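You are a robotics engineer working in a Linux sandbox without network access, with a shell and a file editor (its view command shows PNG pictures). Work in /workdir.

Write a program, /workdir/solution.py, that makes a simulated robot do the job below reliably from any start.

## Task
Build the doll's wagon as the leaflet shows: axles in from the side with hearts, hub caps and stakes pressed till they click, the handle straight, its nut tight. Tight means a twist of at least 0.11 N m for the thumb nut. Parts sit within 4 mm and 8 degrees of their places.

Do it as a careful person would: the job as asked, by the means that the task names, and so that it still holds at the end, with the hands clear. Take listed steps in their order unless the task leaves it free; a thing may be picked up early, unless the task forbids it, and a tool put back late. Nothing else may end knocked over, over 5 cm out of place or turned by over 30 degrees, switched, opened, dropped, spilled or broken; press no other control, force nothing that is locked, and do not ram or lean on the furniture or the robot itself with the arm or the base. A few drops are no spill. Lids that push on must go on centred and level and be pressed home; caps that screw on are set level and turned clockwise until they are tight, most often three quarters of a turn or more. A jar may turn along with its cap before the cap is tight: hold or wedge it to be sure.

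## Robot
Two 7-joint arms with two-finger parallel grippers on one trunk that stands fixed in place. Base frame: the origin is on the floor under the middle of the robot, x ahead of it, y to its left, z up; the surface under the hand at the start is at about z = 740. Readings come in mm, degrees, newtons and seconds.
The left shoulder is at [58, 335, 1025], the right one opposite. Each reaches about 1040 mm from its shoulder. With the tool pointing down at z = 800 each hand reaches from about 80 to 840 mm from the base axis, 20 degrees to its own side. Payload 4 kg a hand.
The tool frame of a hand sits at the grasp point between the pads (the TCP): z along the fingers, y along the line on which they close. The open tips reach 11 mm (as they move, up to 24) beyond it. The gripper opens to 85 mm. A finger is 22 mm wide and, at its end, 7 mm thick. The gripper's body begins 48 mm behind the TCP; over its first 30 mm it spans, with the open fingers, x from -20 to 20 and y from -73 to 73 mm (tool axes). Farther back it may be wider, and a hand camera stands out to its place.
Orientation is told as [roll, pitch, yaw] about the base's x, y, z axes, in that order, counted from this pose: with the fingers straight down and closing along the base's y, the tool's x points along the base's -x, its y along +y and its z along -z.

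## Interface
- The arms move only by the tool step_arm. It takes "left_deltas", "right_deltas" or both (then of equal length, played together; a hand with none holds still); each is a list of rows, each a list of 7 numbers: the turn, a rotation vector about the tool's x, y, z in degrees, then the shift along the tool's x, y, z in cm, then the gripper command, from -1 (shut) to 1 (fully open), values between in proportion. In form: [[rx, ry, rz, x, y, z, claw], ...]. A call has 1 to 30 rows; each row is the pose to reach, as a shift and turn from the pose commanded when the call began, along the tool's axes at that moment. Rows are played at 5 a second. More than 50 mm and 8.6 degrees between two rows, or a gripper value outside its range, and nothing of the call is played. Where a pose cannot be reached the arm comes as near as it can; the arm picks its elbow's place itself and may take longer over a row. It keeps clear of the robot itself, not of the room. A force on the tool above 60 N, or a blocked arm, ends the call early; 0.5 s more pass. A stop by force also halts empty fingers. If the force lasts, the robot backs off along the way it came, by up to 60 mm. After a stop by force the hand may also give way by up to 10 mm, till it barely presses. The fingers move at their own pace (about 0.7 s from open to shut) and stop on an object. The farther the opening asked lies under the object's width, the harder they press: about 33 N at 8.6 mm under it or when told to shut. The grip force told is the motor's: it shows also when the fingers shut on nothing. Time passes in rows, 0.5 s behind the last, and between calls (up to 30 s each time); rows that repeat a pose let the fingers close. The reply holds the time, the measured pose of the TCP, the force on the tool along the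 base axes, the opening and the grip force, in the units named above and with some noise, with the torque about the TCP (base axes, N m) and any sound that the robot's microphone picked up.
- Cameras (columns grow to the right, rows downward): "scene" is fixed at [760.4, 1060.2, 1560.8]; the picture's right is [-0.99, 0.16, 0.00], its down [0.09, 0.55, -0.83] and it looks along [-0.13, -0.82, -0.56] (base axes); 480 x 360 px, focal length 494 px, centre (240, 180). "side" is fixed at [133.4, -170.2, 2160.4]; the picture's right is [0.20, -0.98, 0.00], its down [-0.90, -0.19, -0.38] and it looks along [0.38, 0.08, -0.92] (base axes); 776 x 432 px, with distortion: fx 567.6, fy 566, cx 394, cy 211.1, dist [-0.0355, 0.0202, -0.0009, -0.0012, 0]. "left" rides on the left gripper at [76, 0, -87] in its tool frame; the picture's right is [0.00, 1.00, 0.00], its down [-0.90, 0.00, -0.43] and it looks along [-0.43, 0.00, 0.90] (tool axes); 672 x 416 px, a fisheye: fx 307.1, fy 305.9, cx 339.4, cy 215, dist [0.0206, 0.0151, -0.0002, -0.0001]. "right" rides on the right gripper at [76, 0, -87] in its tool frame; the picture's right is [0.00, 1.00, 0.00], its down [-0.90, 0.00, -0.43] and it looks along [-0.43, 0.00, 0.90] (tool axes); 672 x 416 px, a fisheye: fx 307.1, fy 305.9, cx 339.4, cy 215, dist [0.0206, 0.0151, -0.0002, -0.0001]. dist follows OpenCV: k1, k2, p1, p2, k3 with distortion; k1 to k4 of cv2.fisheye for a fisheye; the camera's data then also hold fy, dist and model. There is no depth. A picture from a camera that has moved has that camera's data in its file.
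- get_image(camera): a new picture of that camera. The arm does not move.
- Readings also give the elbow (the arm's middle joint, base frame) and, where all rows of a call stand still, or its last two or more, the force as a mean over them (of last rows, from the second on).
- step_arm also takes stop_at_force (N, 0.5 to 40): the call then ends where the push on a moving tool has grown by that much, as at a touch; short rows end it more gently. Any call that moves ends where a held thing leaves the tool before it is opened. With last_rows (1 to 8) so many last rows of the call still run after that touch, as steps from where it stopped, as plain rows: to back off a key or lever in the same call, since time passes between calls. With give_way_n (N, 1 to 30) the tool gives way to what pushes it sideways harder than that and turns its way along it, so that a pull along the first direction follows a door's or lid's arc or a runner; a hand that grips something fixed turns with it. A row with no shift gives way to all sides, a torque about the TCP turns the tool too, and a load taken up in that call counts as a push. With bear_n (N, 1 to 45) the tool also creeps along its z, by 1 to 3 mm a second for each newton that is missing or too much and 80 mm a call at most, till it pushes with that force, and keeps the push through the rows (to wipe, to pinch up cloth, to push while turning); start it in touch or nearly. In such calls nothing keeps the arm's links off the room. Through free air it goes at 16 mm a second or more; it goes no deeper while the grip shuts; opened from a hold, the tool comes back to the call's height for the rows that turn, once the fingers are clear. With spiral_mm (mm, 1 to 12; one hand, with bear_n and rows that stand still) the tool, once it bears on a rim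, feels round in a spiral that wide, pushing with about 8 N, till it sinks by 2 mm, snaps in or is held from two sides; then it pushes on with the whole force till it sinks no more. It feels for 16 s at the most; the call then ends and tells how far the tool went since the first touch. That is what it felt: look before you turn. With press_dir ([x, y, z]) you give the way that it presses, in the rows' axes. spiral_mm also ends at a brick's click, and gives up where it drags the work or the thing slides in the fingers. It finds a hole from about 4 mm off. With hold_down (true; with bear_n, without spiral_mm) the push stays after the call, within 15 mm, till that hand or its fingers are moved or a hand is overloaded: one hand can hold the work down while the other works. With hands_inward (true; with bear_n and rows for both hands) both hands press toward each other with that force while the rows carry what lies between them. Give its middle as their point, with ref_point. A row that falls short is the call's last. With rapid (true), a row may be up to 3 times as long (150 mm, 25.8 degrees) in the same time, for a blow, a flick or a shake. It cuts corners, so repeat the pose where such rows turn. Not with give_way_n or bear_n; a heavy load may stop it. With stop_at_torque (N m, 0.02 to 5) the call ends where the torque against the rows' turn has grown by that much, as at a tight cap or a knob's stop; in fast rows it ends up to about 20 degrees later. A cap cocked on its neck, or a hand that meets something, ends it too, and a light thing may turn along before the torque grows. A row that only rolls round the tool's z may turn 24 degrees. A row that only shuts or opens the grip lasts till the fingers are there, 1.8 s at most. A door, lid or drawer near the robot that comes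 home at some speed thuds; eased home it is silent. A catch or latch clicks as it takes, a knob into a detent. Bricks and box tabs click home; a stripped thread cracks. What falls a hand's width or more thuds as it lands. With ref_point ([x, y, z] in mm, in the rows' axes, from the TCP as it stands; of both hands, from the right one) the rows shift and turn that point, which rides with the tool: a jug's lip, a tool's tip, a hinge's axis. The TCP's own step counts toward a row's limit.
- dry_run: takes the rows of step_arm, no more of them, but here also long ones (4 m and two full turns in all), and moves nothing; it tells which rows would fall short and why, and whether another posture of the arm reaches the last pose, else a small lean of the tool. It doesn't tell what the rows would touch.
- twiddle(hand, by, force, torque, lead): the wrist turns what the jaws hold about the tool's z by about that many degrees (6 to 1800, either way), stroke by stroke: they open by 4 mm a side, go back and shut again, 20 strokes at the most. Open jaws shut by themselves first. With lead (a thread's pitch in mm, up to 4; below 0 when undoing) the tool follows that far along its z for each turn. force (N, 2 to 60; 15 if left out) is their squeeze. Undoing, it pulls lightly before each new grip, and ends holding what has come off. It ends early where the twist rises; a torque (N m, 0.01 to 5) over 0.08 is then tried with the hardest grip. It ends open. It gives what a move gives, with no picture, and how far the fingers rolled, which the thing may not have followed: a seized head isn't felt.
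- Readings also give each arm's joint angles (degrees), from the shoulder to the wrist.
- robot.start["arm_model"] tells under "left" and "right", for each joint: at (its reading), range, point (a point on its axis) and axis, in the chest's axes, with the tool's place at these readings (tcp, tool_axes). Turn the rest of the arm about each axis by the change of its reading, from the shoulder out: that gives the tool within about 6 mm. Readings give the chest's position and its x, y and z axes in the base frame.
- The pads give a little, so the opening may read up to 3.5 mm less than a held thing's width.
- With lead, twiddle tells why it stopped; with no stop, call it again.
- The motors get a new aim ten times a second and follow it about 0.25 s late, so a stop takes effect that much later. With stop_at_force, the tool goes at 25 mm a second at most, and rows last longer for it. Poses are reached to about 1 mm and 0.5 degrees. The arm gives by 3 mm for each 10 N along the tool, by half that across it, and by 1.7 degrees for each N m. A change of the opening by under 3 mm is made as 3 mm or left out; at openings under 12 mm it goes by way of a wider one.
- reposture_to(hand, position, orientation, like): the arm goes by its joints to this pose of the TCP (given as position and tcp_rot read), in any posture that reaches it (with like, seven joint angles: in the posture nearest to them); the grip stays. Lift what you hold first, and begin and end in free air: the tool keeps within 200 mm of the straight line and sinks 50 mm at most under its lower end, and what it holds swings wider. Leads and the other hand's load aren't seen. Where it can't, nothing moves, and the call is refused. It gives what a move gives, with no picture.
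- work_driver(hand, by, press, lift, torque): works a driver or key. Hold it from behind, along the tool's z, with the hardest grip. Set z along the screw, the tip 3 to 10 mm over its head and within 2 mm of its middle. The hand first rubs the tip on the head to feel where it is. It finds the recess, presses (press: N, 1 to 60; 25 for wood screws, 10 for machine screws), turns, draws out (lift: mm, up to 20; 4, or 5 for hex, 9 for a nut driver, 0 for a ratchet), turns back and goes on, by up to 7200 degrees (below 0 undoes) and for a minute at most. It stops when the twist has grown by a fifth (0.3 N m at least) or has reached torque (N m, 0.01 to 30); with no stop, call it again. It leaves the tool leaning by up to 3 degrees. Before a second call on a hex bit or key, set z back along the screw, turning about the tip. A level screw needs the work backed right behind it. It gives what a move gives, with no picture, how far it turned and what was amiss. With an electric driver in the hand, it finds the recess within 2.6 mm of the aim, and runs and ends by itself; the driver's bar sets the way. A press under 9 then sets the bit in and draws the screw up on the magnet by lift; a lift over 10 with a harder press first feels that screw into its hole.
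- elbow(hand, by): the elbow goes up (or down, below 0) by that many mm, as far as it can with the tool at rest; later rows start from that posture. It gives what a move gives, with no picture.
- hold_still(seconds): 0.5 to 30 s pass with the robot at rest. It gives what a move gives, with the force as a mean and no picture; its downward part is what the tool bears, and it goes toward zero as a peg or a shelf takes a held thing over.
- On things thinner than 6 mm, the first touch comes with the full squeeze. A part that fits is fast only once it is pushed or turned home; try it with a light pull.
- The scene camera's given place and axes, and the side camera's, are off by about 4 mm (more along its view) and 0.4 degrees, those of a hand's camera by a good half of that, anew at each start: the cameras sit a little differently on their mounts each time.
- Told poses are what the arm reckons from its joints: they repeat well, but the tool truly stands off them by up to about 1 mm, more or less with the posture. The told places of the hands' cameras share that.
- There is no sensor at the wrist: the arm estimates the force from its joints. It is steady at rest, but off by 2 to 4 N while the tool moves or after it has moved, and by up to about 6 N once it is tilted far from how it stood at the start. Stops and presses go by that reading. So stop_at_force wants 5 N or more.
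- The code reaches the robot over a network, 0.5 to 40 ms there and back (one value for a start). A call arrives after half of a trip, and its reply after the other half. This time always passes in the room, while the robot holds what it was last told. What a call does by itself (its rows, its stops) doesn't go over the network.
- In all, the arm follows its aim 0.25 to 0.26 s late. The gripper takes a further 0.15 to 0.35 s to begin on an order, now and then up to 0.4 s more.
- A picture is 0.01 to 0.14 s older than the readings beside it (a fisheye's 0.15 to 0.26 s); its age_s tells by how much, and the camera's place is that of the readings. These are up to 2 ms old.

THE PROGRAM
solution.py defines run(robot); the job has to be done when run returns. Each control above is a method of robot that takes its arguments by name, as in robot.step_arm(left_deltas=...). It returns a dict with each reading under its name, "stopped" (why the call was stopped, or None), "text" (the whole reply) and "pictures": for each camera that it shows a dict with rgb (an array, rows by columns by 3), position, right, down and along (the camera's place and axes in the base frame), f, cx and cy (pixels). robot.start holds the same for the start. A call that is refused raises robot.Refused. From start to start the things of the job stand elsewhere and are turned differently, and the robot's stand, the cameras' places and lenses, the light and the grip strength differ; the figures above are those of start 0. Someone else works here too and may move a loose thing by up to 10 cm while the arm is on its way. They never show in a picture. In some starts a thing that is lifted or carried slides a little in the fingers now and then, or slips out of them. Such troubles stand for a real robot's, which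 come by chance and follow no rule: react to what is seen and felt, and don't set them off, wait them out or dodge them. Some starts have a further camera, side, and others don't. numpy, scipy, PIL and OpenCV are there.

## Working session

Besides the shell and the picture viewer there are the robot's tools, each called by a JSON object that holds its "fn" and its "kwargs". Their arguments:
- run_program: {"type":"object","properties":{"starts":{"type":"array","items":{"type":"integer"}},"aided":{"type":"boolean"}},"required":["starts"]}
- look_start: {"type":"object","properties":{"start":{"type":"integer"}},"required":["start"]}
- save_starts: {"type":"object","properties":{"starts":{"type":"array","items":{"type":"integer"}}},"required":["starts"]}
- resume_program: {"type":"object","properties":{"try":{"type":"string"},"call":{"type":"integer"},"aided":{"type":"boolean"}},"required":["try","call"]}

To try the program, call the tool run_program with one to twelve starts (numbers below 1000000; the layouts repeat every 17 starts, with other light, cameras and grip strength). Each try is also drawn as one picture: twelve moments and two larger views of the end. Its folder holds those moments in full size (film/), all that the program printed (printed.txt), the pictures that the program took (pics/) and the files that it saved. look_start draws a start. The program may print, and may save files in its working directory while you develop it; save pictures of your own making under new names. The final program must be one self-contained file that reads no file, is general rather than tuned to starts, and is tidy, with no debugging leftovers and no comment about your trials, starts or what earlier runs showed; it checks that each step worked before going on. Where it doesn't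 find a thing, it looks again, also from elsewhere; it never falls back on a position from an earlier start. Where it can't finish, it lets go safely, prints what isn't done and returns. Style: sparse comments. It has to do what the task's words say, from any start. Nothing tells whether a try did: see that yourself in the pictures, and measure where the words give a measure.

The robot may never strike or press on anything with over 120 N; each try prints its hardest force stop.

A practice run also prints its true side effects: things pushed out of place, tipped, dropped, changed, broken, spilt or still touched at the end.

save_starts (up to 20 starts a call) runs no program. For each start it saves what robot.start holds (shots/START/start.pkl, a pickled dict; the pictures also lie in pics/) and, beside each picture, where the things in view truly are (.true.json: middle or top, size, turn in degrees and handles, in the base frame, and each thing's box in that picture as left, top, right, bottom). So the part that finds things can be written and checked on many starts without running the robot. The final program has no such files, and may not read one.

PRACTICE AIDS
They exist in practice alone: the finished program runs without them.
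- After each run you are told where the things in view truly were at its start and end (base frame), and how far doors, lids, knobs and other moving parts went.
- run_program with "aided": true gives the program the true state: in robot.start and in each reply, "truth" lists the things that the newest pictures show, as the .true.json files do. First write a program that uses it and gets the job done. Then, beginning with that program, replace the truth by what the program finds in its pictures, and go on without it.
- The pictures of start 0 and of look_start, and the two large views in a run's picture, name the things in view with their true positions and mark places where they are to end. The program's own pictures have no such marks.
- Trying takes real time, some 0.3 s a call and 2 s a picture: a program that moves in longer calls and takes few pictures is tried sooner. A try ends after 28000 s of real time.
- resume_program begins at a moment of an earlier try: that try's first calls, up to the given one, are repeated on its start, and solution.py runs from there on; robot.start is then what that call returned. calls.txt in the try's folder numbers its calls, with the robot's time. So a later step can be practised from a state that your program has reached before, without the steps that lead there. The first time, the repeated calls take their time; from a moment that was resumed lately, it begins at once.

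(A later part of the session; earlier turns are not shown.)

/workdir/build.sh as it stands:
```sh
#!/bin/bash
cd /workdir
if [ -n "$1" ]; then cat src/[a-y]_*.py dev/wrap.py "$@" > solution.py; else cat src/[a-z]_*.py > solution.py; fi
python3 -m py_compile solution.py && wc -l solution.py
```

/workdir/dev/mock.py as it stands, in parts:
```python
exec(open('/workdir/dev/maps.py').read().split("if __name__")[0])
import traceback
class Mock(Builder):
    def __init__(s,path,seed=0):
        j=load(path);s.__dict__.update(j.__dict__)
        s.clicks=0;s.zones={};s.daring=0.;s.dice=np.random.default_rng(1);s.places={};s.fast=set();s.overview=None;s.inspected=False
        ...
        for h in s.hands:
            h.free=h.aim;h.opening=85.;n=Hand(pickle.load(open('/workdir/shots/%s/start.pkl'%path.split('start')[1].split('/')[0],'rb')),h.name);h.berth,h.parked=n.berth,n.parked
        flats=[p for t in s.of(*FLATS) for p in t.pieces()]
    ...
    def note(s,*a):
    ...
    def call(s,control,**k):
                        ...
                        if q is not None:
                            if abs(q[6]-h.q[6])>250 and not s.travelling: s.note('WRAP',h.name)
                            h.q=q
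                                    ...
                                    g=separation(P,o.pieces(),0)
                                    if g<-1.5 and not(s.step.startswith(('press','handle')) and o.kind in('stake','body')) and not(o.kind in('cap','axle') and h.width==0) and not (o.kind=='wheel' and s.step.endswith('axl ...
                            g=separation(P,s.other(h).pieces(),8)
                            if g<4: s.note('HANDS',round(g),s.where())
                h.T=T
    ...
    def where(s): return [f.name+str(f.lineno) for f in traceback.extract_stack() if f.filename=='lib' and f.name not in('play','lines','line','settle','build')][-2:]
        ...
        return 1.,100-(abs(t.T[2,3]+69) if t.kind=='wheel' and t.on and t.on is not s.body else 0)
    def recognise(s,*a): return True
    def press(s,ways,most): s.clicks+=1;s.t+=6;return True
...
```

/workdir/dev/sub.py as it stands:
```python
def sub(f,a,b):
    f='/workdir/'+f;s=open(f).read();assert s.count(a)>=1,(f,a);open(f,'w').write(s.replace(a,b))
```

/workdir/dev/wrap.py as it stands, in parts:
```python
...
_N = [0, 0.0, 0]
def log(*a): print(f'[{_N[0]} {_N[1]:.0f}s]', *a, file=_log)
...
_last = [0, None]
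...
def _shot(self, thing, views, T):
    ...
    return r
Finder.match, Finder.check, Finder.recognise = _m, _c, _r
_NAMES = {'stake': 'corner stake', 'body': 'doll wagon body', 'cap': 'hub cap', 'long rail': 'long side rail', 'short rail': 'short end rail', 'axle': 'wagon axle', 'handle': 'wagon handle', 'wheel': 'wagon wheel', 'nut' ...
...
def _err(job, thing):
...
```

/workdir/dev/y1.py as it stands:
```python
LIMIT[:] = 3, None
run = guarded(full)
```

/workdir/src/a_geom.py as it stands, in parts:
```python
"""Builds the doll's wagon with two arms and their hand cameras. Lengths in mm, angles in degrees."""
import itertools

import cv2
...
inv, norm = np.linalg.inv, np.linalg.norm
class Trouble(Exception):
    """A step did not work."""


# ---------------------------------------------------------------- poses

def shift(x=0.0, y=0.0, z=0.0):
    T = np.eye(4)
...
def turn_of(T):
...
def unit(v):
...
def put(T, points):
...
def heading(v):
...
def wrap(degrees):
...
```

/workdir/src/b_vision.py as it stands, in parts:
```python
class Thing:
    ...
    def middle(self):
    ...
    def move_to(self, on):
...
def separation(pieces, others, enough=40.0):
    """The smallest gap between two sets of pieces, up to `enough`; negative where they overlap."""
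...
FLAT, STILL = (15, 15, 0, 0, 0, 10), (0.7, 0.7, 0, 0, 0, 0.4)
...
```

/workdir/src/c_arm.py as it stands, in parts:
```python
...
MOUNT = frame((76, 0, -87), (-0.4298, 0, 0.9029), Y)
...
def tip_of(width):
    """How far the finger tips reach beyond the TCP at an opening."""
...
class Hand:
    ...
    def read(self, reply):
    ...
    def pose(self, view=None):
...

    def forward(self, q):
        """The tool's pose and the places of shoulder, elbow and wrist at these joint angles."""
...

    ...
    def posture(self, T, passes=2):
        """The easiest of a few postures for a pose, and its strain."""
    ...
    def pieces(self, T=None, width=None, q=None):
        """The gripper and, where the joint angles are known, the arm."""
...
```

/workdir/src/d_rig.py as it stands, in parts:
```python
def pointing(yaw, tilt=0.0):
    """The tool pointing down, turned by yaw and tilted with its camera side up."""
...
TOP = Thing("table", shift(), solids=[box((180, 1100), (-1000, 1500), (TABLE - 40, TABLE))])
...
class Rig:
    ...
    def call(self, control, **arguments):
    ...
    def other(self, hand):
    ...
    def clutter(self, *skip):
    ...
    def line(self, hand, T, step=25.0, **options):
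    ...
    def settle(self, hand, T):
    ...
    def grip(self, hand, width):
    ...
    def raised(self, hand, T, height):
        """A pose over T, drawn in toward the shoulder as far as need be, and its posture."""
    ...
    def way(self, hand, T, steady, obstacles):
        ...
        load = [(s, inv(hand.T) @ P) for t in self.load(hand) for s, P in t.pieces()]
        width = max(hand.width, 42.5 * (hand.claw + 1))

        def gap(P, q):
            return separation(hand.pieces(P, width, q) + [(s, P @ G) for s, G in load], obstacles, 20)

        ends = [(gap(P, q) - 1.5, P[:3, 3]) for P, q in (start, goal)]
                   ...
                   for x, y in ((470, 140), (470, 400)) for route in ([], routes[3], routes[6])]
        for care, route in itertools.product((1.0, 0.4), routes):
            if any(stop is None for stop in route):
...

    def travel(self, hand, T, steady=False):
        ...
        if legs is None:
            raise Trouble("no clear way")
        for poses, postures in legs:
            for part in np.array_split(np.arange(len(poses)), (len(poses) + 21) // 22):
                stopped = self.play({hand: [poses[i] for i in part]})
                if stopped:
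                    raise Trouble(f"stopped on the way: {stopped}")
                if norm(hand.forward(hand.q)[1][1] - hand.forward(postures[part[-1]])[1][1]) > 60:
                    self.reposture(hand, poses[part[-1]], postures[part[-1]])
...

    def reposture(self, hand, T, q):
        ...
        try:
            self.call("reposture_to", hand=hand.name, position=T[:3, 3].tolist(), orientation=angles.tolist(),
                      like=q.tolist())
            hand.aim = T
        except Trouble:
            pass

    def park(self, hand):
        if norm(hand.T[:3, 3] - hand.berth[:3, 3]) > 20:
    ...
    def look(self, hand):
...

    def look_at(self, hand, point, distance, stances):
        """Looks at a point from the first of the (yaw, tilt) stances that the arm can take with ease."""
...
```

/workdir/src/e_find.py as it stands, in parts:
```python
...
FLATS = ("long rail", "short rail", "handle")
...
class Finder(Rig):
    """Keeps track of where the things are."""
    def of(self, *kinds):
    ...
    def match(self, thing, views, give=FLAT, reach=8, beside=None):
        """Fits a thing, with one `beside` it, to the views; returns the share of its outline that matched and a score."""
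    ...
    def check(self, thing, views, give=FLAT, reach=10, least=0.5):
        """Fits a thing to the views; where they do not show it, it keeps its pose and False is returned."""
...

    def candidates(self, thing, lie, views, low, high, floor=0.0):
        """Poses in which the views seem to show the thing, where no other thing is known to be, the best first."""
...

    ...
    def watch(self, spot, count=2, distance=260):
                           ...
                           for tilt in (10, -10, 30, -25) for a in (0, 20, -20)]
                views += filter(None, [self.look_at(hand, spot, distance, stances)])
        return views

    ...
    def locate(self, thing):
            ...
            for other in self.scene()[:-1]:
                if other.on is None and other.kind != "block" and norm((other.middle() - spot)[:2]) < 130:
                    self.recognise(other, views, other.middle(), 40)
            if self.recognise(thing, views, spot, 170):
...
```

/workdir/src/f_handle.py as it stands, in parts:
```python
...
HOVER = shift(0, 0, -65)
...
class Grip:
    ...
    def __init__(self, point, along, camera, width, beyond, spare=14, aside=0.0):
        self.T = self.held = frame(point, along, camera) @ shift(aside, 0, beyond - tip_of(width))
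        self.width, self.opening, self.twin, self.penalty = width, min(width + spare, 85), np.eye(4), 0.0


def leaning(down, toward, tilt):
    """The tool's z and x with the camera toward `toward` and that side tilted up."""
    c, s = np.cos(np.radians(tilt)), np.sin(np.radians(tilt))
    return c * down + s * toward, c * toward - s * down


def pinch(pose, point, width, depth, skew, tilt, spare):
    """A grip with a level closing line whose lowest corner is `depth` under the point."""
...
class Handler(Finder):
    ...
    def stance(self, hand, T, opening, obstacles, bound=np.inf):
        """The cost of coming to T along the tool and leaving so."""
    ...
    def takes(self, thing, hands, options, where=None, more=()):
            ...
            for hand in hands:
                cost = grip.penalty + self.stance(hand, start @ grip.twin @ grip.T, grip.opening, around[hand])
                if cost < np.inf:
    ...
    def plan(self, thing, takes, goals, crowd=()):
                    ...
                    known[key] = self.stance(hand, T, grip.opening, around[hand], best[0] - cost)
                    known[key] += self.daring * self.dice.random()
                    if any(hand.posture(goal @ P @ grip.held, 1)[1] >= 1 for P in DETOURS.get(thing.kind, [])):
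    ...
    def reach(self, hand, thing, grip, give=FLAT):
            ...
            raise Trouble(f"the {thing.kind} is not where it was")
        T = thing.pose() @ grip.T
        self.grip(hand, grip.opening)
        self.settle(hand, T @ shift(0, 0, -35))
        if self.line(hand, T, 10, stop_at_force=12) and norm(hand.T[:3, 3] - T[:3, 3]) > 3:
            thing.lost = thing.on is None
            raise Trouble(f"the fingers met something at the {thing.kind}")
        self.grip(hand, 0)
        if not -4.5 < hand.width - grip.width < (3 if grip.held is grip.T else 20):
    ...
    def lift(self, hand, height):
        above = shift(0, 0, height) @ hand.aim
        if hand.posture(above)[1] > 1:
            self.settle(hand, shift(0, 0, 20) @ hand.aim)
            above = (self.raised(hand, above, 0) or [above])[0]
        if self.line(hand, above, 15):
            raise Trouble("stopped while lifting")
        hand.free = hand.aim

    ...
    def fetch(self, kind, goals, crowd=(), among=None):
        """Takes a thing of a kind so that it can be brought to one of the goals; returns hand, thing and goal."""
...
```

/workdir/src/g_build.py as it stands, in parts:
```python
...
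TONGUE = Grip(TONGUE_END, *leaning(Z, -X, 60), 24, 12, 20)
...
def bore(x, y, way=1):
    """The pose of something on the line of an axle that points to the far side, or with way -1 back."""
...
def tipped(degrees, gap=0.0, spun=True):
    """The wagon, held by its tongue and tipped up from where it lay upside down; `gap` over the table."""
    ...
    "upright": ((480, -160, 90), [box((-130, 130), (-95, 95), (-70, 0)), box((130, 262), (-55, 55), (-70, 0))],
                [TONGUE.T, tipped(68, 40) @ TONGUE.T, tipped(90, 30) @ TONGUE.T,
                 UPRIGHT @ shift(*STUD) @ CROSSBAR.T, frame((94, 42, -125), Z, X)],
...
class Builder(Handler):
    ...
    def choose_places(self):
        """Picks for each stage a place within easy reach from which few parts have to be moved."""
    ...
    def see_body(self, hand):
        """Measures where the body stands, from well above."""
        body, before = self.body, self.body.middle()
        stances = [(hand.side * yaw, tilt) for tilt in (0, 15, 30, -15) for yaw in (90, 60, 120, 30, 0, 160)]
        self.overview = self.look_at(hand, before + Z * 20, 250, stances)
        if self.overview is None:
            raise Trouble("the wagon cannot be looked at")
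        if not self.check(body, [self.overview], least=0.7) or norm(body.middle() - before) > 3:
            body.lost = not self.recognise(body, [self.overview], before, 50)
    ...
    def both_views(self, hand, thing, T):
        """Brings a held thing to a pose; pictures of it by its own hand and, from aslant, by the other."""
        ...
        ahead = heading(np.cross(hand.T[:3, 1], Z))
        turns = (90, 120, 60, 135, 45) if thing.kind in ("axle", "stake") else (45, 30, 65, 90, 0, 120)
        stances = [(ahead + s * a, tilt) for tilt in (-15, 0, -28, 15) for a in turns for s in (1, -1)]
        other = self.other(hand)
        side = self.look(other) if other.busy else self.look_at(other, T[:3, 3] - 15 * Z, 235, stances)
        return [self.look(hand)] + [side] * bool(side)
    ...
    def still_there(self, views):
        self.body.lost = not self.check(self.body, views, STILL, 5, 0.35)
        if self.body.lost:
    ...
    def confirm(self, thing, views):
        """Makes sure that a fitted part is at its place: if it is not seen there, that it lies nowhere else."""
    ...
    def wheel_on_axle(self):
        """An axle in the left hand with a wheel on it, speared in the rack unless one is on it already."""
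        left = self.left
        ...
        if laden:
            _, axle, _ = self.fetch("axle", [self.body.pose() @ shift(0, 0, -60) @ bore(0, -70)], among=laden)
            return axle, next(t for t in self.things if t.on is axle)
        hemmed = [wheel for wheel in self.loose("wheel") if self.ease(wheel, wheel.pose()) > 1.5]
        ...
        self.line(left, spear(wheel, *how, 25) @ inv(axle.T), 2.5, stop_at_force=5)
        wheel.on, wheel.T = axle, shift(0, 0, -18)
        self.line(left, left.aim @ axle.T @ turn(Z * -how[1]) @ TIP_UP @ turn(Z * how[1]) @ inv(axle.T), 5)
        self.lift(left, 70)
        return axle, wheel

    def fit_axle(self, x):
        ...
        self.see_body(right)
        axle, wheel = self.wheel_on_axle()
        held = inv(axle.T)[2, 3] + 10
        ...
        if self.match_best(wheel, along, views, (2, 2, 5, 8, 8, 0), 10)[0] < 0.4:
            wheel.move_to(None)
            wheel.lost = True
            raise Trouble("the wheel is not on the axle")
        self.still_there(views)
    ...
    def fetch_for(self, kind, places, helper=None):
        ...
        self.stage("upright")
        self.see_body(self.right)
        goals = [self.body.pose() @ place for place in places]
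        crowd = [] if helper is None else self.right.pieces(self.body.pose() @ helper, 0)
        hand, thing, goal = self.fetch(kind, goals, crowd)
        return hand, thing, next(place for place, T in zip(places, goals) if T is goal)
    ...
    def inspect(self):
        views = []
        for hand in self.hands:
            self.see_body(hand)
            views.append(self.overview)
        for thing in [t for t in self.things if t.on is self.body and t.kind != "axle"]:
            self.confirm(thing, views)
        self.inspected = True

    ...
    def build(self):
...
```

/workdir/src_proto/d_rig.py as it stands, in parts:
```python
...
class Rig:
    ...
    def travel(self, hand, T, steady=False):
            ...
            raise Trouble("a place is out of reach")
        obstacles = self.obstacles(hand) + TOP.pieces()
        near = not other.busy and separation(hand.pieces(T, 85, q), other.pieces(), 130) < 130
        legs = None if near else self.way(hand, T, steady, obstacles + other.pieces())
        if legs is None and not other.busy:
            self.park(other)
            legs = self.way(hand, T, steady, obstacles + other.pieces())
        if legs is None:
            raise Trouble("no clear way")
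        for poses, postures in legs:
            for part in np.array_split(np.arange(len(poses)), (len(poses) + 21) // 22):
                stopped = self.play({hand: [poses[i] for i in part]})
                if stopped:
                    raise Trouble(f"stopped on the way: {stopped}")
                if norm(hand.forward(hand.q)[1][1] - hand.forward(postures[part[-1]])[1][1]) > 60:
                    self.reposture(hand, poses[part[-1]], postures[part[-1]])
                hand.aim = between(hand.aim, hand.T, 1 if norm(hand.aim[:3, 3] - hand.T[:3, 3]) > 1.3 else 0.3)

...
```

View /workdir/v/a.png

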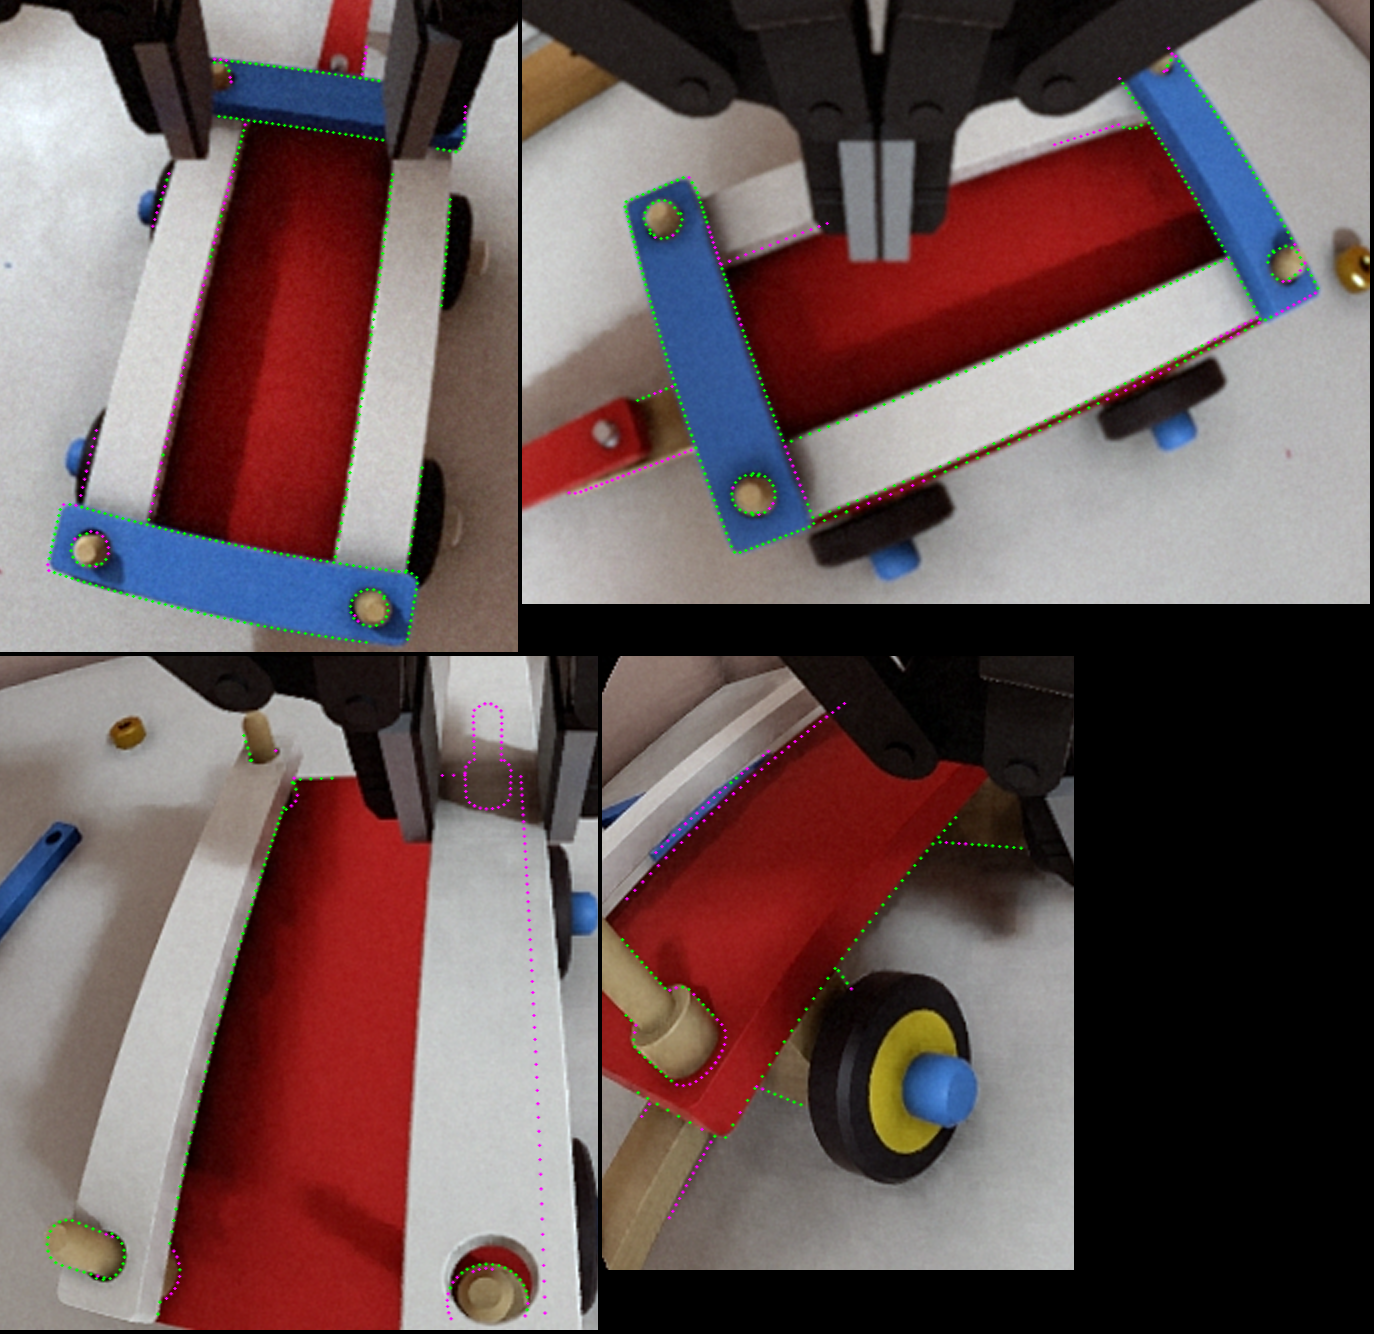

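```bash
cd /workdir; cat > /tmp/e.py <<'E'
exec(open('dev/sub.py').read())
s=open('src/d_rig.py').read()
a=s.index("    def look_at(")
s=s[:a]+'''    def look_at(self, hand, point, distance, stances, aside=0.05):
        """Looks at a point, which is to lie `aside` from the picture's middle away from the fingers, from the first
        of the (yaw, tilt) stances that the arm can take with ease; from farther off if need be."""
        obstacles, best = self.obstacles(hand) + TOP.pieces(), (np.inf, None)
        for far in np.multiply(distance, (1, 1.25, 1.55)):
            for rank, (yaw, tilt) in enumerate(stances):
                T = pointing(yaw, tilt)
                T = shift(*point - put(T @ MOUNT, far * unit(Z - aside * Y))) @ T
                q, strain = hand.posture(T)
                if strain < 1 and strain + rank / len(stances) / 2 < best[0]:
                    if separation(hand.pieces(T, hand.span(), q), obstacles, 25) >= 25:
                        best = strain + rank / len(stances) / 2, T
            if best[1] is not None:
                self.travel(hand, best[1])
                return self.look(hand)
        return None
'''
open('src/d_rig.py','w').write(s)
sub('src/c_arm.py','''    def forward(self, q):''','''    def span(self):
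        return max(self.width, 42.5 * (self.claw + 1))

    def forward(self, q):''')
sub('src/d_rig.py','''        width = max(hand.width, 42.5 * (hand.claw + 1))

        def gap(P, q):
            return separation(hand.pieces(P, width, q)''','''
        def gap(P, q):
            return separation(hand.pieces(P, hand.span(), q)''')
sub('src/d_rig.py','''            for part in np.array_split(np.arange(len(poses)), (len(poses) + 21) // 22):
''','''            # The arm picks its elbow's place itself, so near a wall the elbow is checked more often.
            room = [p for t in self.fixed[1:] for p in t.pieces()]
            tight = any(separation(hand.pieces(P, 0, q)[-2:-1], room, 120) < 120 for P, q in zip(poses, postures))
            rows, drift = (7, 30) if tight else (22, 60)
            for part in np.array_split(np.arange(len(poses)), (len(poses) + rows - 1) // rows):
''')
sub('src/d_rig.py',"hand.forward(postures[part[-1]])[1][1]) > 60:","hand.forward(postures[part[-1]])[1][1]) > drift:")

sub('src/e_find.py','''    def candidates(self''','''    def doubt(self, thing, views):
        """Fits a thing that should not have moved; True if the views show that it has."""
        before = thing.T
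        share, score = self.match(thing, views, STILL, 5)
        thing.T = thing.T if share > 0.45 else before
        return score < -12

    def candidates(self''')
sub('src/e_find.py','''                if other.on is None and other.kind != "block" and norm((other.middle() - spot)[:2]) < 130:
                    self.recognise''','''                near = other.on is None and other.kind != "block" and norm((other.middle() - spot)[:2]) < 130
                if near and self.doubt(other, views):
                    self.recognise''')
sub('src/e_find.py','self.look_at(hand, spot, distance, stances)]','self.look_at(hand, spot, distance, stances, 0.2)]')

sub('src/f_handle.py','''        self.width, self.opening, self.twin, self.penalty = width, min(width + spare, 85), np.eye(4), 0.0
''','''        self.width, self.opening, self.twin, self.penalty = width, min(width + spare, 85), np.eye(4), 0.0

    def stages(self):
        """Openings, with the tool's pose for each. The tips sink as they close, so to sweep a flat thing
        square the hand starts low and rises."""
        if self.held is self.T:
            return [(self.opening, self.T)]
        widths = np.linspace(self.opening, self.width, 5)
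        return [(w, self.T @ shift(0, 0, tip_of(self.width) - tip_of(to))) for w, to in zip(widths, widths[1:])]
''')
sub('src/f_handle.py','''cost = grip.penalty + self.stance(hand, start @ grip.twin @ grip.T, grip.opening, around[hand])''','''cost = grip.penalty + self.stance(hand, start @ grip.twin @ grip.stages()[0][1], grip.opening, around[hand])''')
sub('src/f_handle.py','''        T = thing.pose() @ grip.T
        self.grip(hand, grip.opening)
        self.settle(hand, T @ shift(0, 0, -35))
        if self.line(hand, T, 10, stop_at_force=12) and norm(hand.T[:3, 3] - T[:3, 3]) > 3:
            thing.lost = thing.on is None
            raise Trouble(f"the fingers met something at the {thing.kind}")
''','''        for stage, (opening, place) in enumerate(grip.stages()):
            T = thing.pose() @ place
            self.grip(hand, opening)
            if stage == 0:
                self.settle(hand, T @ shift(0, 0, -35))
            if self.line(hand, T, 10, stop_at_force=12) and norm(hand.T[:3, 3] - T[:3, 3]) > 3:
                thing.lost = thing.on is None
                raise Trouble(f"the fingers met something at the {thing.kind}")
''')

sub('src/g_build.py','''        stances = [(hand.side * yaw, tilt) for tilt in (0, 15, 30, -15) for yaw in (90, 60, 120, 30, 0, 160)]
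        self.overview = self.look_at(hand, before + Z * 20, 250, stances)''','''        across = heading(body.pose()[:3, 1])
        stances = [(across + a + side, tilt) for tilt in (-5, 10, -20, 25) for a in (0, -20, 20, -45, 45) for side in (0, 180)]
        self.overview = self.look_at(hand, before + Z * 20, 250, stances, 0.22)''')
sub('src/g_build.py','least=0.7) or norm(body.middle() - before) > 3','least=0.62) or norm(body.middle() - before) > 3')
sub('src/g_build.py','for tilt in (-15, 0, -28, 15) for a in turns','for tilt in (-22, -8, -34, 10) for a in turns')
sub('src/g_build.py','T[:3, 3] - 15 * Z, 235, stances)','T[:3, 3] - 15 * Z, 235, stances, 0.15)')
sub('src/g_build.py','self.body.lost = not self.check(self.body, views, STILL, 5, 0.35)','self.body.lost = self.doubt(self.body, views)')
sub('src/g_build.py','''        views = []
        for hand in self.hands:
            self.see_body(hand)
            views.append(self.overview)
        for thing in [t for t in self.things if t.on is self.body and t.kind != "axle"]:
            self.confirm(thing, views)
''','''        self.see_body(self.right)
        for thing in self.of(*FLATS):
            self.confirm(thing, [self.overview])
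''')
sub('src/g_build.py','''        """An axle in the left hand with a wheel on it, speared in the rack unless one is on it already."""''','''        """An axle in the left hand, the wheel on it and where that stood; it is speared unless it is on already."""''')
sub('src/g_build.py','''            _, axle, _ = self.fetch("axle", [self.body.pose() @ shift(0, 0, -60) @ bore(0, -70)], among=laden)
            return axle, next(t for t in self.things if t.on is axle)''','''            wheel = next(t for t in self.things if t.on is laden[0])
            stood = wheel.pose()
            self.fetch("axle", [self.body.pose() @ shift(0, 0, -60) @ bore(0, -70)], among=laden[:1])
            return laden[0], wheel, stood''')
sub('src/g_build.py','''        wheel.on, wheel.T = axle, shift(0, 0, -18)
''','''        stood, wheel.on, wheel.T = wheel.T, axle, shift(0, 0, -18)
''')
sub('src/g_build.py','''        self.lift(left, 70)
        return axle, wheel
''','''        self.lift(left, 70)
        return axle, wheel, stood
''')
sub('src/g_build.py','axle, wheel = self.wheel_on_axle()','axle, wheel, stood = self.wheel_on_axle()')
sub('src/g_build.py','''            wheel.move_to(None)
            wheel.lost = True
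''','''            wheel.on, wheel.T, wheel.lost = None, stood, True
''')
sub('dev/wrap.py','''Finder.match, Finder.check, Finder.recognise = _m, _c, _r''','''_doubt = Finder.doubt
def _d(self, thing, views):
    B = thing.T; r = _doubt(self, thing, views); T = _last[1]; _shot(self, thing, views, T)
    log(f'fit#{_N[2]}', 'doubt', thing.kind, f'q={_last[0]:.2f}', 'FAIL' if r else 'ok', 'moved', put(T, thing.centre) - put(B, thing.centre), turn_of(T @ inv(B)), _err(self, thing))
    return r
Finder.match, Finder.check, Finder.recognise, Finder.doubt = _m, _c, _r, _d''')
sub('dev/mock.py',"h.berth,h.parked=n.berth,n.parked","h.berth,h.parked,h.links=n.berth,n.parked,n.links")
sub('dev/mock.py',"    def recognise(s,*a): return True","""    def both_views(s,h,t,T):
        v=super().both_views(h,t,T)
        if len(v)<2: s.note('ONE VIEW',t.kind)
        return v
    def recognise(s,*a): return True""")
E
python3 /tmp/e.py; W=200 ./mk 0 8 13 3 5 4
```

```text
{'axles': (490, -110, 0), 'wheels': (490, -150, 180), 'upright': (480, -160, 80)}
      2 rear left stake: no clear way
rear left stake: no clear way left ['present1515', 'both_views88', 'both_views1494', 'look_at869'] from [ 330.  500. 1000.] [-32.   5.  -0. 111.  -0.  65. -12.] {'other': 99} to [ 327.  -91. 1026.] [ 
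0 left 0 relays 6 sim 1906 cpu 57
{'axles': (490, -150, 0), 'wheels': (490, -130, 180), 'upright': (480, -160, 70)}

8 left 0 relays 3 sim 1716 cpu 33
{'axles': (490, -150, 0), 'wheels': (490, -150, 180), 'upright': (500, -160, 80)}

13 left 0 relays 6 sim 1811 cpu 44
{'axles': (490, -150, 10), 'wheels': (490, -130, 180), 'upright': (500, -140, 80)}

3 left 0 relays 4 sim 1878 cpu 35
{'axles': (470, -170, 0), 'wheels': (490, -150, 180), 'upright': (500, -120, 80)}

5 left 0 relays 6 sim 1829 cpu 42
{'axles': (490, -150, 0), 'wheels': (490, -150, 180), 'upright': (480, -160, 80)}

4 left 0 relays 6 sim 1870 cpu 40
```

```bash
cd /workdir; cat > /tmp/e.py <<'E'
exec(open('dev/sub.py').read())
s=open('src/d_rig.py').read()
a=s.index("        obstacles, best = self.obstacles(hand) + TOP")
s=s[:a]+'''        obstacles = self.obstacles(hand) + TOP.pieces()
        for far in np.multiply(distance, (1, 1.25, 1.55)):
            options = []
            for rank, (yaw, tilt) in enumerate(stances):
                T = pointing(yaw, tilt)
                T = shift(*point - put(T @ MOUNT, far * unit(Z - aside * Y))) @ T
                q, strain = hand.posture(T)
                options += [(strain + rank / len(stances) / 2, T, q)] * int(strain < 1)
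            clear = (T for _, T, q in sorted(options, key=lambda option: option[0])
                     if separation(hand.pieces(T, hand.span(), q), obstacles, 25) >= 25)
            for T in itertools.islice(clear, 3):
                with contextlib.suppress(NoWay):
                    self.travel(hand, T)
                    return self.look(hand)
        return None
'''
open('src/d_rig.py','w').write(s)
sub('src/d_rig.py','raise Trouble("no clear way")','raise NoWay("no clear way")')
sub('src/d_rig.py','''        try:
            self.call("reposture_to", hand=hand.name, position=T[:3, 3].tolist(), orientation=angles.tolist(),
                      like=q.tolist())
            hand.aim = T
        except Trouble:
            pass
''','''        with contextlib.suppress(Trouble):
            self.call("reposture_to", hand=hand.name, position=T[:3, 3].tolist(), orientation=angles.tolist(),
                      like=q.tolist())
            hand.aim = T
''')
sub('src/a_geom.py','import itertools\n','import contextlib\nimport itertools\n')
sub('src/a_geom.py','''    """A step did not work."""
''','''    """A step did not work."""


class NoWay(Trouble):
    """No path was found, and nothing has moved."""
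''')
E
python3 /tmp/e.py; W=200 ./mk 0 1 2 6 7 10 11 12 14 15 | grep -v -e '^$' -e "^{'axles"; ./build.sh dev/y1.py
```

```text
rear left stake: no clear way left ['present1520', 'both_views88', 'both_views1499', 'look_at874'] from [ 330.  500. 1000.] [-32.   5.  -0. 111.  -0.  65. -12.] {'other': 99} to [ 327.  -91. 1026.] [ 
rear left stake: ONE VIEW stake
0 left 0 relays 6 sim 1783 cpu 50
1 left 0 relays 7 sim 1919 cpu 42
rear left stake: HANDS -2 ['take1227', 'lift1234']
front left stake: WRAP right
2 left 0 relays 5 sim 1812 cpu 45
6 left 0 relays 3 sim 1780 cpu 35
turning the wagon over: HIT left room -2 ['take1221', 'reach1208']
7 left 0 relays 6 sim 1820 cpu 41
10 left 0 relays 5 sim 1789 cpu 41
11 left 0 relays 5 sim 1844 cpu 40
handle: no clear way
handle: no clear way right ['<module>112', 'build1920', 'fit_handle1800'] from [353. -43. 965.] [ 62.   7.   0. 128.  52.  32.  91.] {'other': 35} to [ 433. -202.  889.] [  19.   23.    0.  110.    0.
12 left 0 relays 4 sim 1836 cpu 35
14 left 0 relays 6 sim 1793 cpu 37
rear left stake: no clear way left ['present1520', 'both_views88', 'both_views1499', 'look_at874'] from [ 330.  500. 1000.] [-32.   5.  -0. 111.  -0.  65. -12.] {'other': 99} to [ 327.  -91. 1026.] [ 
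rear left stake: ONE VIEW stake
left rail: no clear way left ['present1520', 'both_views88', 'both_views1499', 'look_at874'] from [ 330.  500. 1000.] [-32.   5.  -0. 111.   0.  65. 151.] {'other': 99} to [ 345.  -79. 1010.] [ 20.  2
15 left 0 relays 5 sim 1883 cpu 51
2099 solution.py
```

```bash
cd /workdir; WAY=1 W=420 H=30 ./mk 0 2 | grep -v -e '^$' -e "^{'axles"; grep -h 'no clear way right' /tmp/mk_12.txt
```

```text
DIRECT True
[333. 498. 999.] {'other': 99}
[355. 479. 995.] {'other': 99}
[379. 456. 991.] {'other': 99}
[401. 427. 987.] {'other': 99}
[422. 394. 985.] {'other': 99}
[441. 356. 983.] {'other': 99}
[455. 312. 982.] {'other': 95}
[464. 265. 983.] {'other': 62}
[467. 213. 985.] {'other': 45}
[462. 159. 988.] {'other': 34}
[450. 104. 992.] {'other': 1}
[429.  48. 998.] {'other': 5}
[ 399.   -6. 1007.] {'other': 5}
[ 361.  -57. 1017.] {'other': 17}
[ 327.  -91. 1026.] {'other': 30}
rear left stake: no clear way left ['present1520', 'both_views88', 'both_views1499', 'look_at874'] from [ 330.  500. 1000.] [-32.   5.  -0. 111.  -0.  65. -12.] {'other': 99} to [ 327.  -91. 1026.] [  7.  18. -65. 111.  43.  33. 138.] {'other': 30} load {'other': 99} True
rear left stake: ONE VIEW stake
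0 left 0 relays 6 sim 1783 cpu 53
rear left stake: HANDS -2 ['take1227', 'lift1234']
front left stake: WRAP right
2 left 0 relays 5 sim 1812 cpu 49grep: /tmp/mk_12.txt: No such file or directory
```

```bash
cd /workdir; cat > /tmp/e.py <<'E'
exec(open('dev/sub.py').read())
sub('src/d_rig.py','''            clear = (T for _, T, q in sorted(options, key=lambda option: option[0])
                     if separation(hand.pieces(T, hand.span(), q), obstacles, 25) >= 25)
            for T in itertools.islice(clear, 3):
                with contextlib.suppress(NoWay):
                    self.travel(hand, T)
                    return self.look(hand)
''','''            for _, T, q in sorted(options, key=lambda option: option[0]):
                if all(norm(T[:3, 3] - p) > 70 for p in barred):
                    if separation(hand.pieces(T, hand.span(), q), obstacles, 25) >= 25:
                        with contextlib.suppress(NoWay):
                            self.travel(hand, T)
                            return self.look(hand)
                        barred.append(T[:3, 3])
''')
sub('src/d_rig.py','''        obstacles = self.obstacles(hand) + TOP.pieces()
        for far''','''        obstacles, barred = self.obstacles(hand) + TOP.pieces(), []
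        for far''')
sub('src/d_rig.py','''        for care, route in itertools.product((1.0, 0.4), routes):''','''        out = [self.raised(hand, shift(x, 130 * hand.side) @ P, 50) for P in (hand.T, T) for x in (0, -90, 90)]
        routes += [[stop] for stop in out] + [[a, b] for a in out[:3] for b in routes[2] + out[3:4]]
        for care, route in itertools.product((1.0, 0.4), routes):''')
sub('dev/mock.py',"s.note('HANDS',round(g),s.where())","s.note('HANDS',round(g),s.where(),h.name,T[:3,3].round(),h.q.round(),s.other(h).T[:3,3].round())")
sub('dev/mock.py',"s.note('WRAP',h.name)","s.note('WRAP',h.name,s.where(),q.round(),h.q.round())")
sub('dev/mock.py',"s.note('HIT',h.name,o.kind,round(g),s.where())","s.note('HIT',h.name,o.kind,round(g),s.where(),[i for i,p in enumerate(P) if separation([p],o.pieces(),0)<0],T[:3,3].round())")
E
python3 /tmp/e.py; W=300 ./mk 0 2 7 12 15 | grep -v -e '^$' -e "^{'axles"
```

```text
rear left stake: no clear way left ['present1523', 'both_views88', 'both_views1502', 'look_at876'] from [ 330.  500. 1000.] [-32.   5.  -0. 111.  -0.  65. -12.] {'other': 99} to [ 327.  -91. 1026.] [  7.  18. -65. 111.  43.  33. 138.] {'other': 30} load {'other': 99} True
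rear left stake: ONE VIEW stake
0 left 0 relays 6 sim 1780 cpu 59
rear left stake: HANDS -2 ['take1230', 'lift1237'] left [ 410. -392.  823.] [  61.   63.   17.   79. -117.   45.  130.] [ 370. -360. 1000.]
front left stake: WRAP right ['take1224', 'reach1210'] [ -11.   55.  -24.  127.  137.   65. -162.] [ 24.  50.  20. 132. 150.  44. 164.]
2 left 0 relays 5 sim 1810 cpu 52
turning the wagon over: HIT left room -2 ['take1224', 'reach1211'] [13] [542.  10. 788.]
7 left 0 relays 6 sim 1820 cpu 45
12 left 0 relays 4 sim 1761 cpu 39
rear left stake: no clear way left ['present1523', 'both_views88', 'both_views1502', 'look_at876'] from [ 330.  500. 1000.] [-32.   5.  -0. 111.  -0.  65. -12.] {'other': 99} to [ 327.  -91. 1026.] [  7.  18. -65. 112.  43.  33. 138.] {'other': 30} load {'other': 99} True
rear left stake: ONE VIEW stake
15 left 0 relays 5 sim 1883 cpu 56
```

```bash
cd /workdir; cat > /tmp/e.py <<'E'
exec(open('dev/sub.py').read())
sub('src/f_handle.py','''        above = shift(0, 0, height) @ hand.aim
        if hand.posture(above)[1] > 1:
            self.settle(hand, shift(0, 0, 20) @ hand.aim)
            above = (self.raised(hand, above, 0) or [above])[0]
        if self.line(hand, above, 15):
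            raise Trouble("stopped while lifting")
''','''        def fine(T):
            q, strain = hand.posture(T)
            return strain < 1 and separation(hand.pieces(T, q=q), self.other(hand).pieces(), 15) >= 15

        above = shift(0, 0, height) @ hand.aim
        if not fine(above):
            self.settle(hand, shift(0, 0, 20) @ hand.aim)
            drawn_in = (self.raised(hand, above, 0) or [above])[0]
            above = drawn_in if fine(drawn_in) else hand.aim @ shift(0, 0, 20 - height)
        if self.line(hand, above, 15):
            raise Trouble("stopped while lifting")
''')
sub('src/g_build.py','[TONGUE.T, tipped(68, 40) @ TONGUE.T,','[TONGUE.T, TONGUE.T @ HOVER, tipped(68, 40) @ TONGUE.T,')
sub('src/g_build.py','turns = (90, 120, 60, 135, 45) if thing.kind in ("axle", "stake") else (45, 30, 65, 90, 0, 120)','turns = (90, 120, 60, 140, 40, 160, 20) if thing.kind in ("axle", "stake") else (45, 30, 65, 90, 0, 120, 150)')
E
python3 /tmp/e.py; W=200 ./mk 0 2 7 15 | grep -v -e '^$' -e "^{'axles"; ./build.sh dev/y1.py
```

```text
rear left stake: ONE VIEW stake
0 left 0 relays 6 sim 1756 cpu 53
front left stake: WRAP right ['take1224', 'reach1210'] [ -11.   55.  -24.  127.  137.   65. -162.] [ 24.  50.  20. 132. 150.  44. 164.]
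2 left 0 relays 5 sim 1788 cpu 50
7 left 0 relays 6 sim 1778 cpu 47
rear left stake: ONE VIEW stake
15 left 0 relays 5 sim 1857 cpu 52
2107 solution.py
```

```bash
cd /workdir; cat > /tmp/a.py <<'E'
import sys
sys.argv=['x']
exec(open('/workdir/dev/mock.py').read().split("if __name__")[0])
class M(Mock):
    def look_at(s,h,p,d,st,aside=.05):
        v=super().look_at(h,p,d,st,aside)
        if v is None:
            o=s.other(h);print(s.step,h.name,p.round(),'other',o.T[:3,3].round(),(o.T[:3,2]).round(2),o.q.round())
            for far in (d,d*1.55):
              for yaw,tilt in st[:14]:
                T=pointing(yaw,tilt);T=shift(*p-put(T@MOUNT,far*unit(Z-aside*Y)))@T;q,stn=h.posture(T)
                print(round(yaw),tilt,T[:3,3].round(),round(stn,1),None if q is None else (round(separation(h.pieces(T,h.span(),q),o.pieces(),99)),round(separation(h.pieces(T,h.span(),q),s.clutter(h),99))))
            raise SystemExit
        return v
job=M(glob.glob('/workdir/runs/03[67]_start0/mark_survey.pkl')[0]);job.name='0';job.choose_places();job.build()
E
python3 /tmp/a.py
```

```text
Traceback (most recent call last):
  File "/tmp/a.py", line 3, in <module>
    exec(open('/workdir/dev/mock.py').read().split("if __name__")[0])
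    ~~~~^^^^^^^^^^^^^^^^^^^^^^^^^^^^^^^^^^^^^^^^^^^^^^^^^^^^^^^^^^^^^
  File "<string>", line 1
    exec(open('/workdir/dev/maps.py').read().split("
                                                   ^
SyntaxError: unterminated string literal (detected at line 1)
```

```bash
cd /workdir; sed -i "s/read().split(\"if __name__\")\[0\])/read().rsplit('if __name__',1)[0])/" /tmp/a.py; python3 /tmp/a.py | head -30
```

```text
rear left stake left [ 425. -231.  826.] other [ 428. -211.  885.] [-0.12 -0.7  -0.71] [39. 45.  0. 88. 28. 84. 28.]
-10 -22 [ 381. -224.  956.] 0.0 (-80, -14)
-190 -22 [ 469. -239.  956.] 9.0 None
20 -22 [ 383. -247.  956.] 0.0 (-72, -17)
-220 -22 [ 459. -260.  956.] 9.0 None
-40 -22 [ 391. -203.  956.] 0.0 (-68, 8)
-160 -22 [ 467. -216.  956.] 9.0 None
40 -22 [ 391. -260.  956.] 9.0 None
-240 -22 [ 447. -270.  956.] 9.0 None
-60 -22 [ 402. -193.  956.] 0.6 (-45, -17)
-140 -22 [ 459. -203.  956.] 0.2 (-24, 56)
60 -22 [ 402. -270.  956.] 9.0 None
-260 -22 [ 432. -275.  956.] 9.0 None
-80 -22 [ 417. -188.  956.] 0.0 (-44, 38)
-120 -22 [ 447. -193.  956.] 0.0 (-28, 53)
-10 -22 [ 301. -210. 1057.] 0.0 (-78, -32)
-190 -22 [ 549. -253. 1057.] 9.0 None
20 -22 [ 307. -275. 1057.] 9.0 None
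-220 -22 [ 521. -312. 1057.] 9.0 None
-40 -22 [ 328. -151. 1057.] 0.0 (-54, 21)
-160 -22 [ 543. -188. 1057.] 9.0 None
40 -22 [ 328. -312. 1057.] 9.0 None
-240 -22 [ 488. -340. 1057.] 9.0 None
-60 -22 [ 362. -123. 1057.] 0.7 (-44, 11)
-140 -22 [ 521. -151. 1057.] 9.0 None
60 -22 [ 362. -340. 1057.] 9.0 None
-260 -22 [ 447. -355. 1057.] 9.0 None
-80 -22 [ 403. -108. 1057.] 0.0 (-45, 62)
-120 -22 [ 488. -123. 1057.] 0.0 (-15, 75)
```

```bash
cd /workdir; cat > /tmp/e.py <<'E'
exec(open('dev/sub.py').read())
sub('src/f_handle.py','''known[key] += self.daring * self.dice.random()''','''known[key] += self.daring * self.dice.random() + 0.8 * max(hand.side * T[1, 2], 0)''')
E
python3 /tmp/e.py; W=200 ./mk 0 2 7 15 16 1 | grep -v -e '^$' -e "^{'axles"; ./build.sh dev/y1.py
```

```text
0 left 0 relays 6 sim 1796 cpu 52
2 left 0 relays 5 sim 1784 cpu 48
7 left 0 relays 6 sim 1776 cpu 44
15 left 0 relays 5 sim 1843 cpu 48
16 left 0 relays 5 sim 1788 cpu 39
1 left 0 relays 7 sim 1864 cpu 39
2107 solution.py
```

```bash
cd /workdir; sed -i 's/^LIMIT\[:\] = 3, None/LIMIT[:] = 6, None/' dev/y1.py; ./build.sh dev/y1.py
```

```text
2107 solution.py
```

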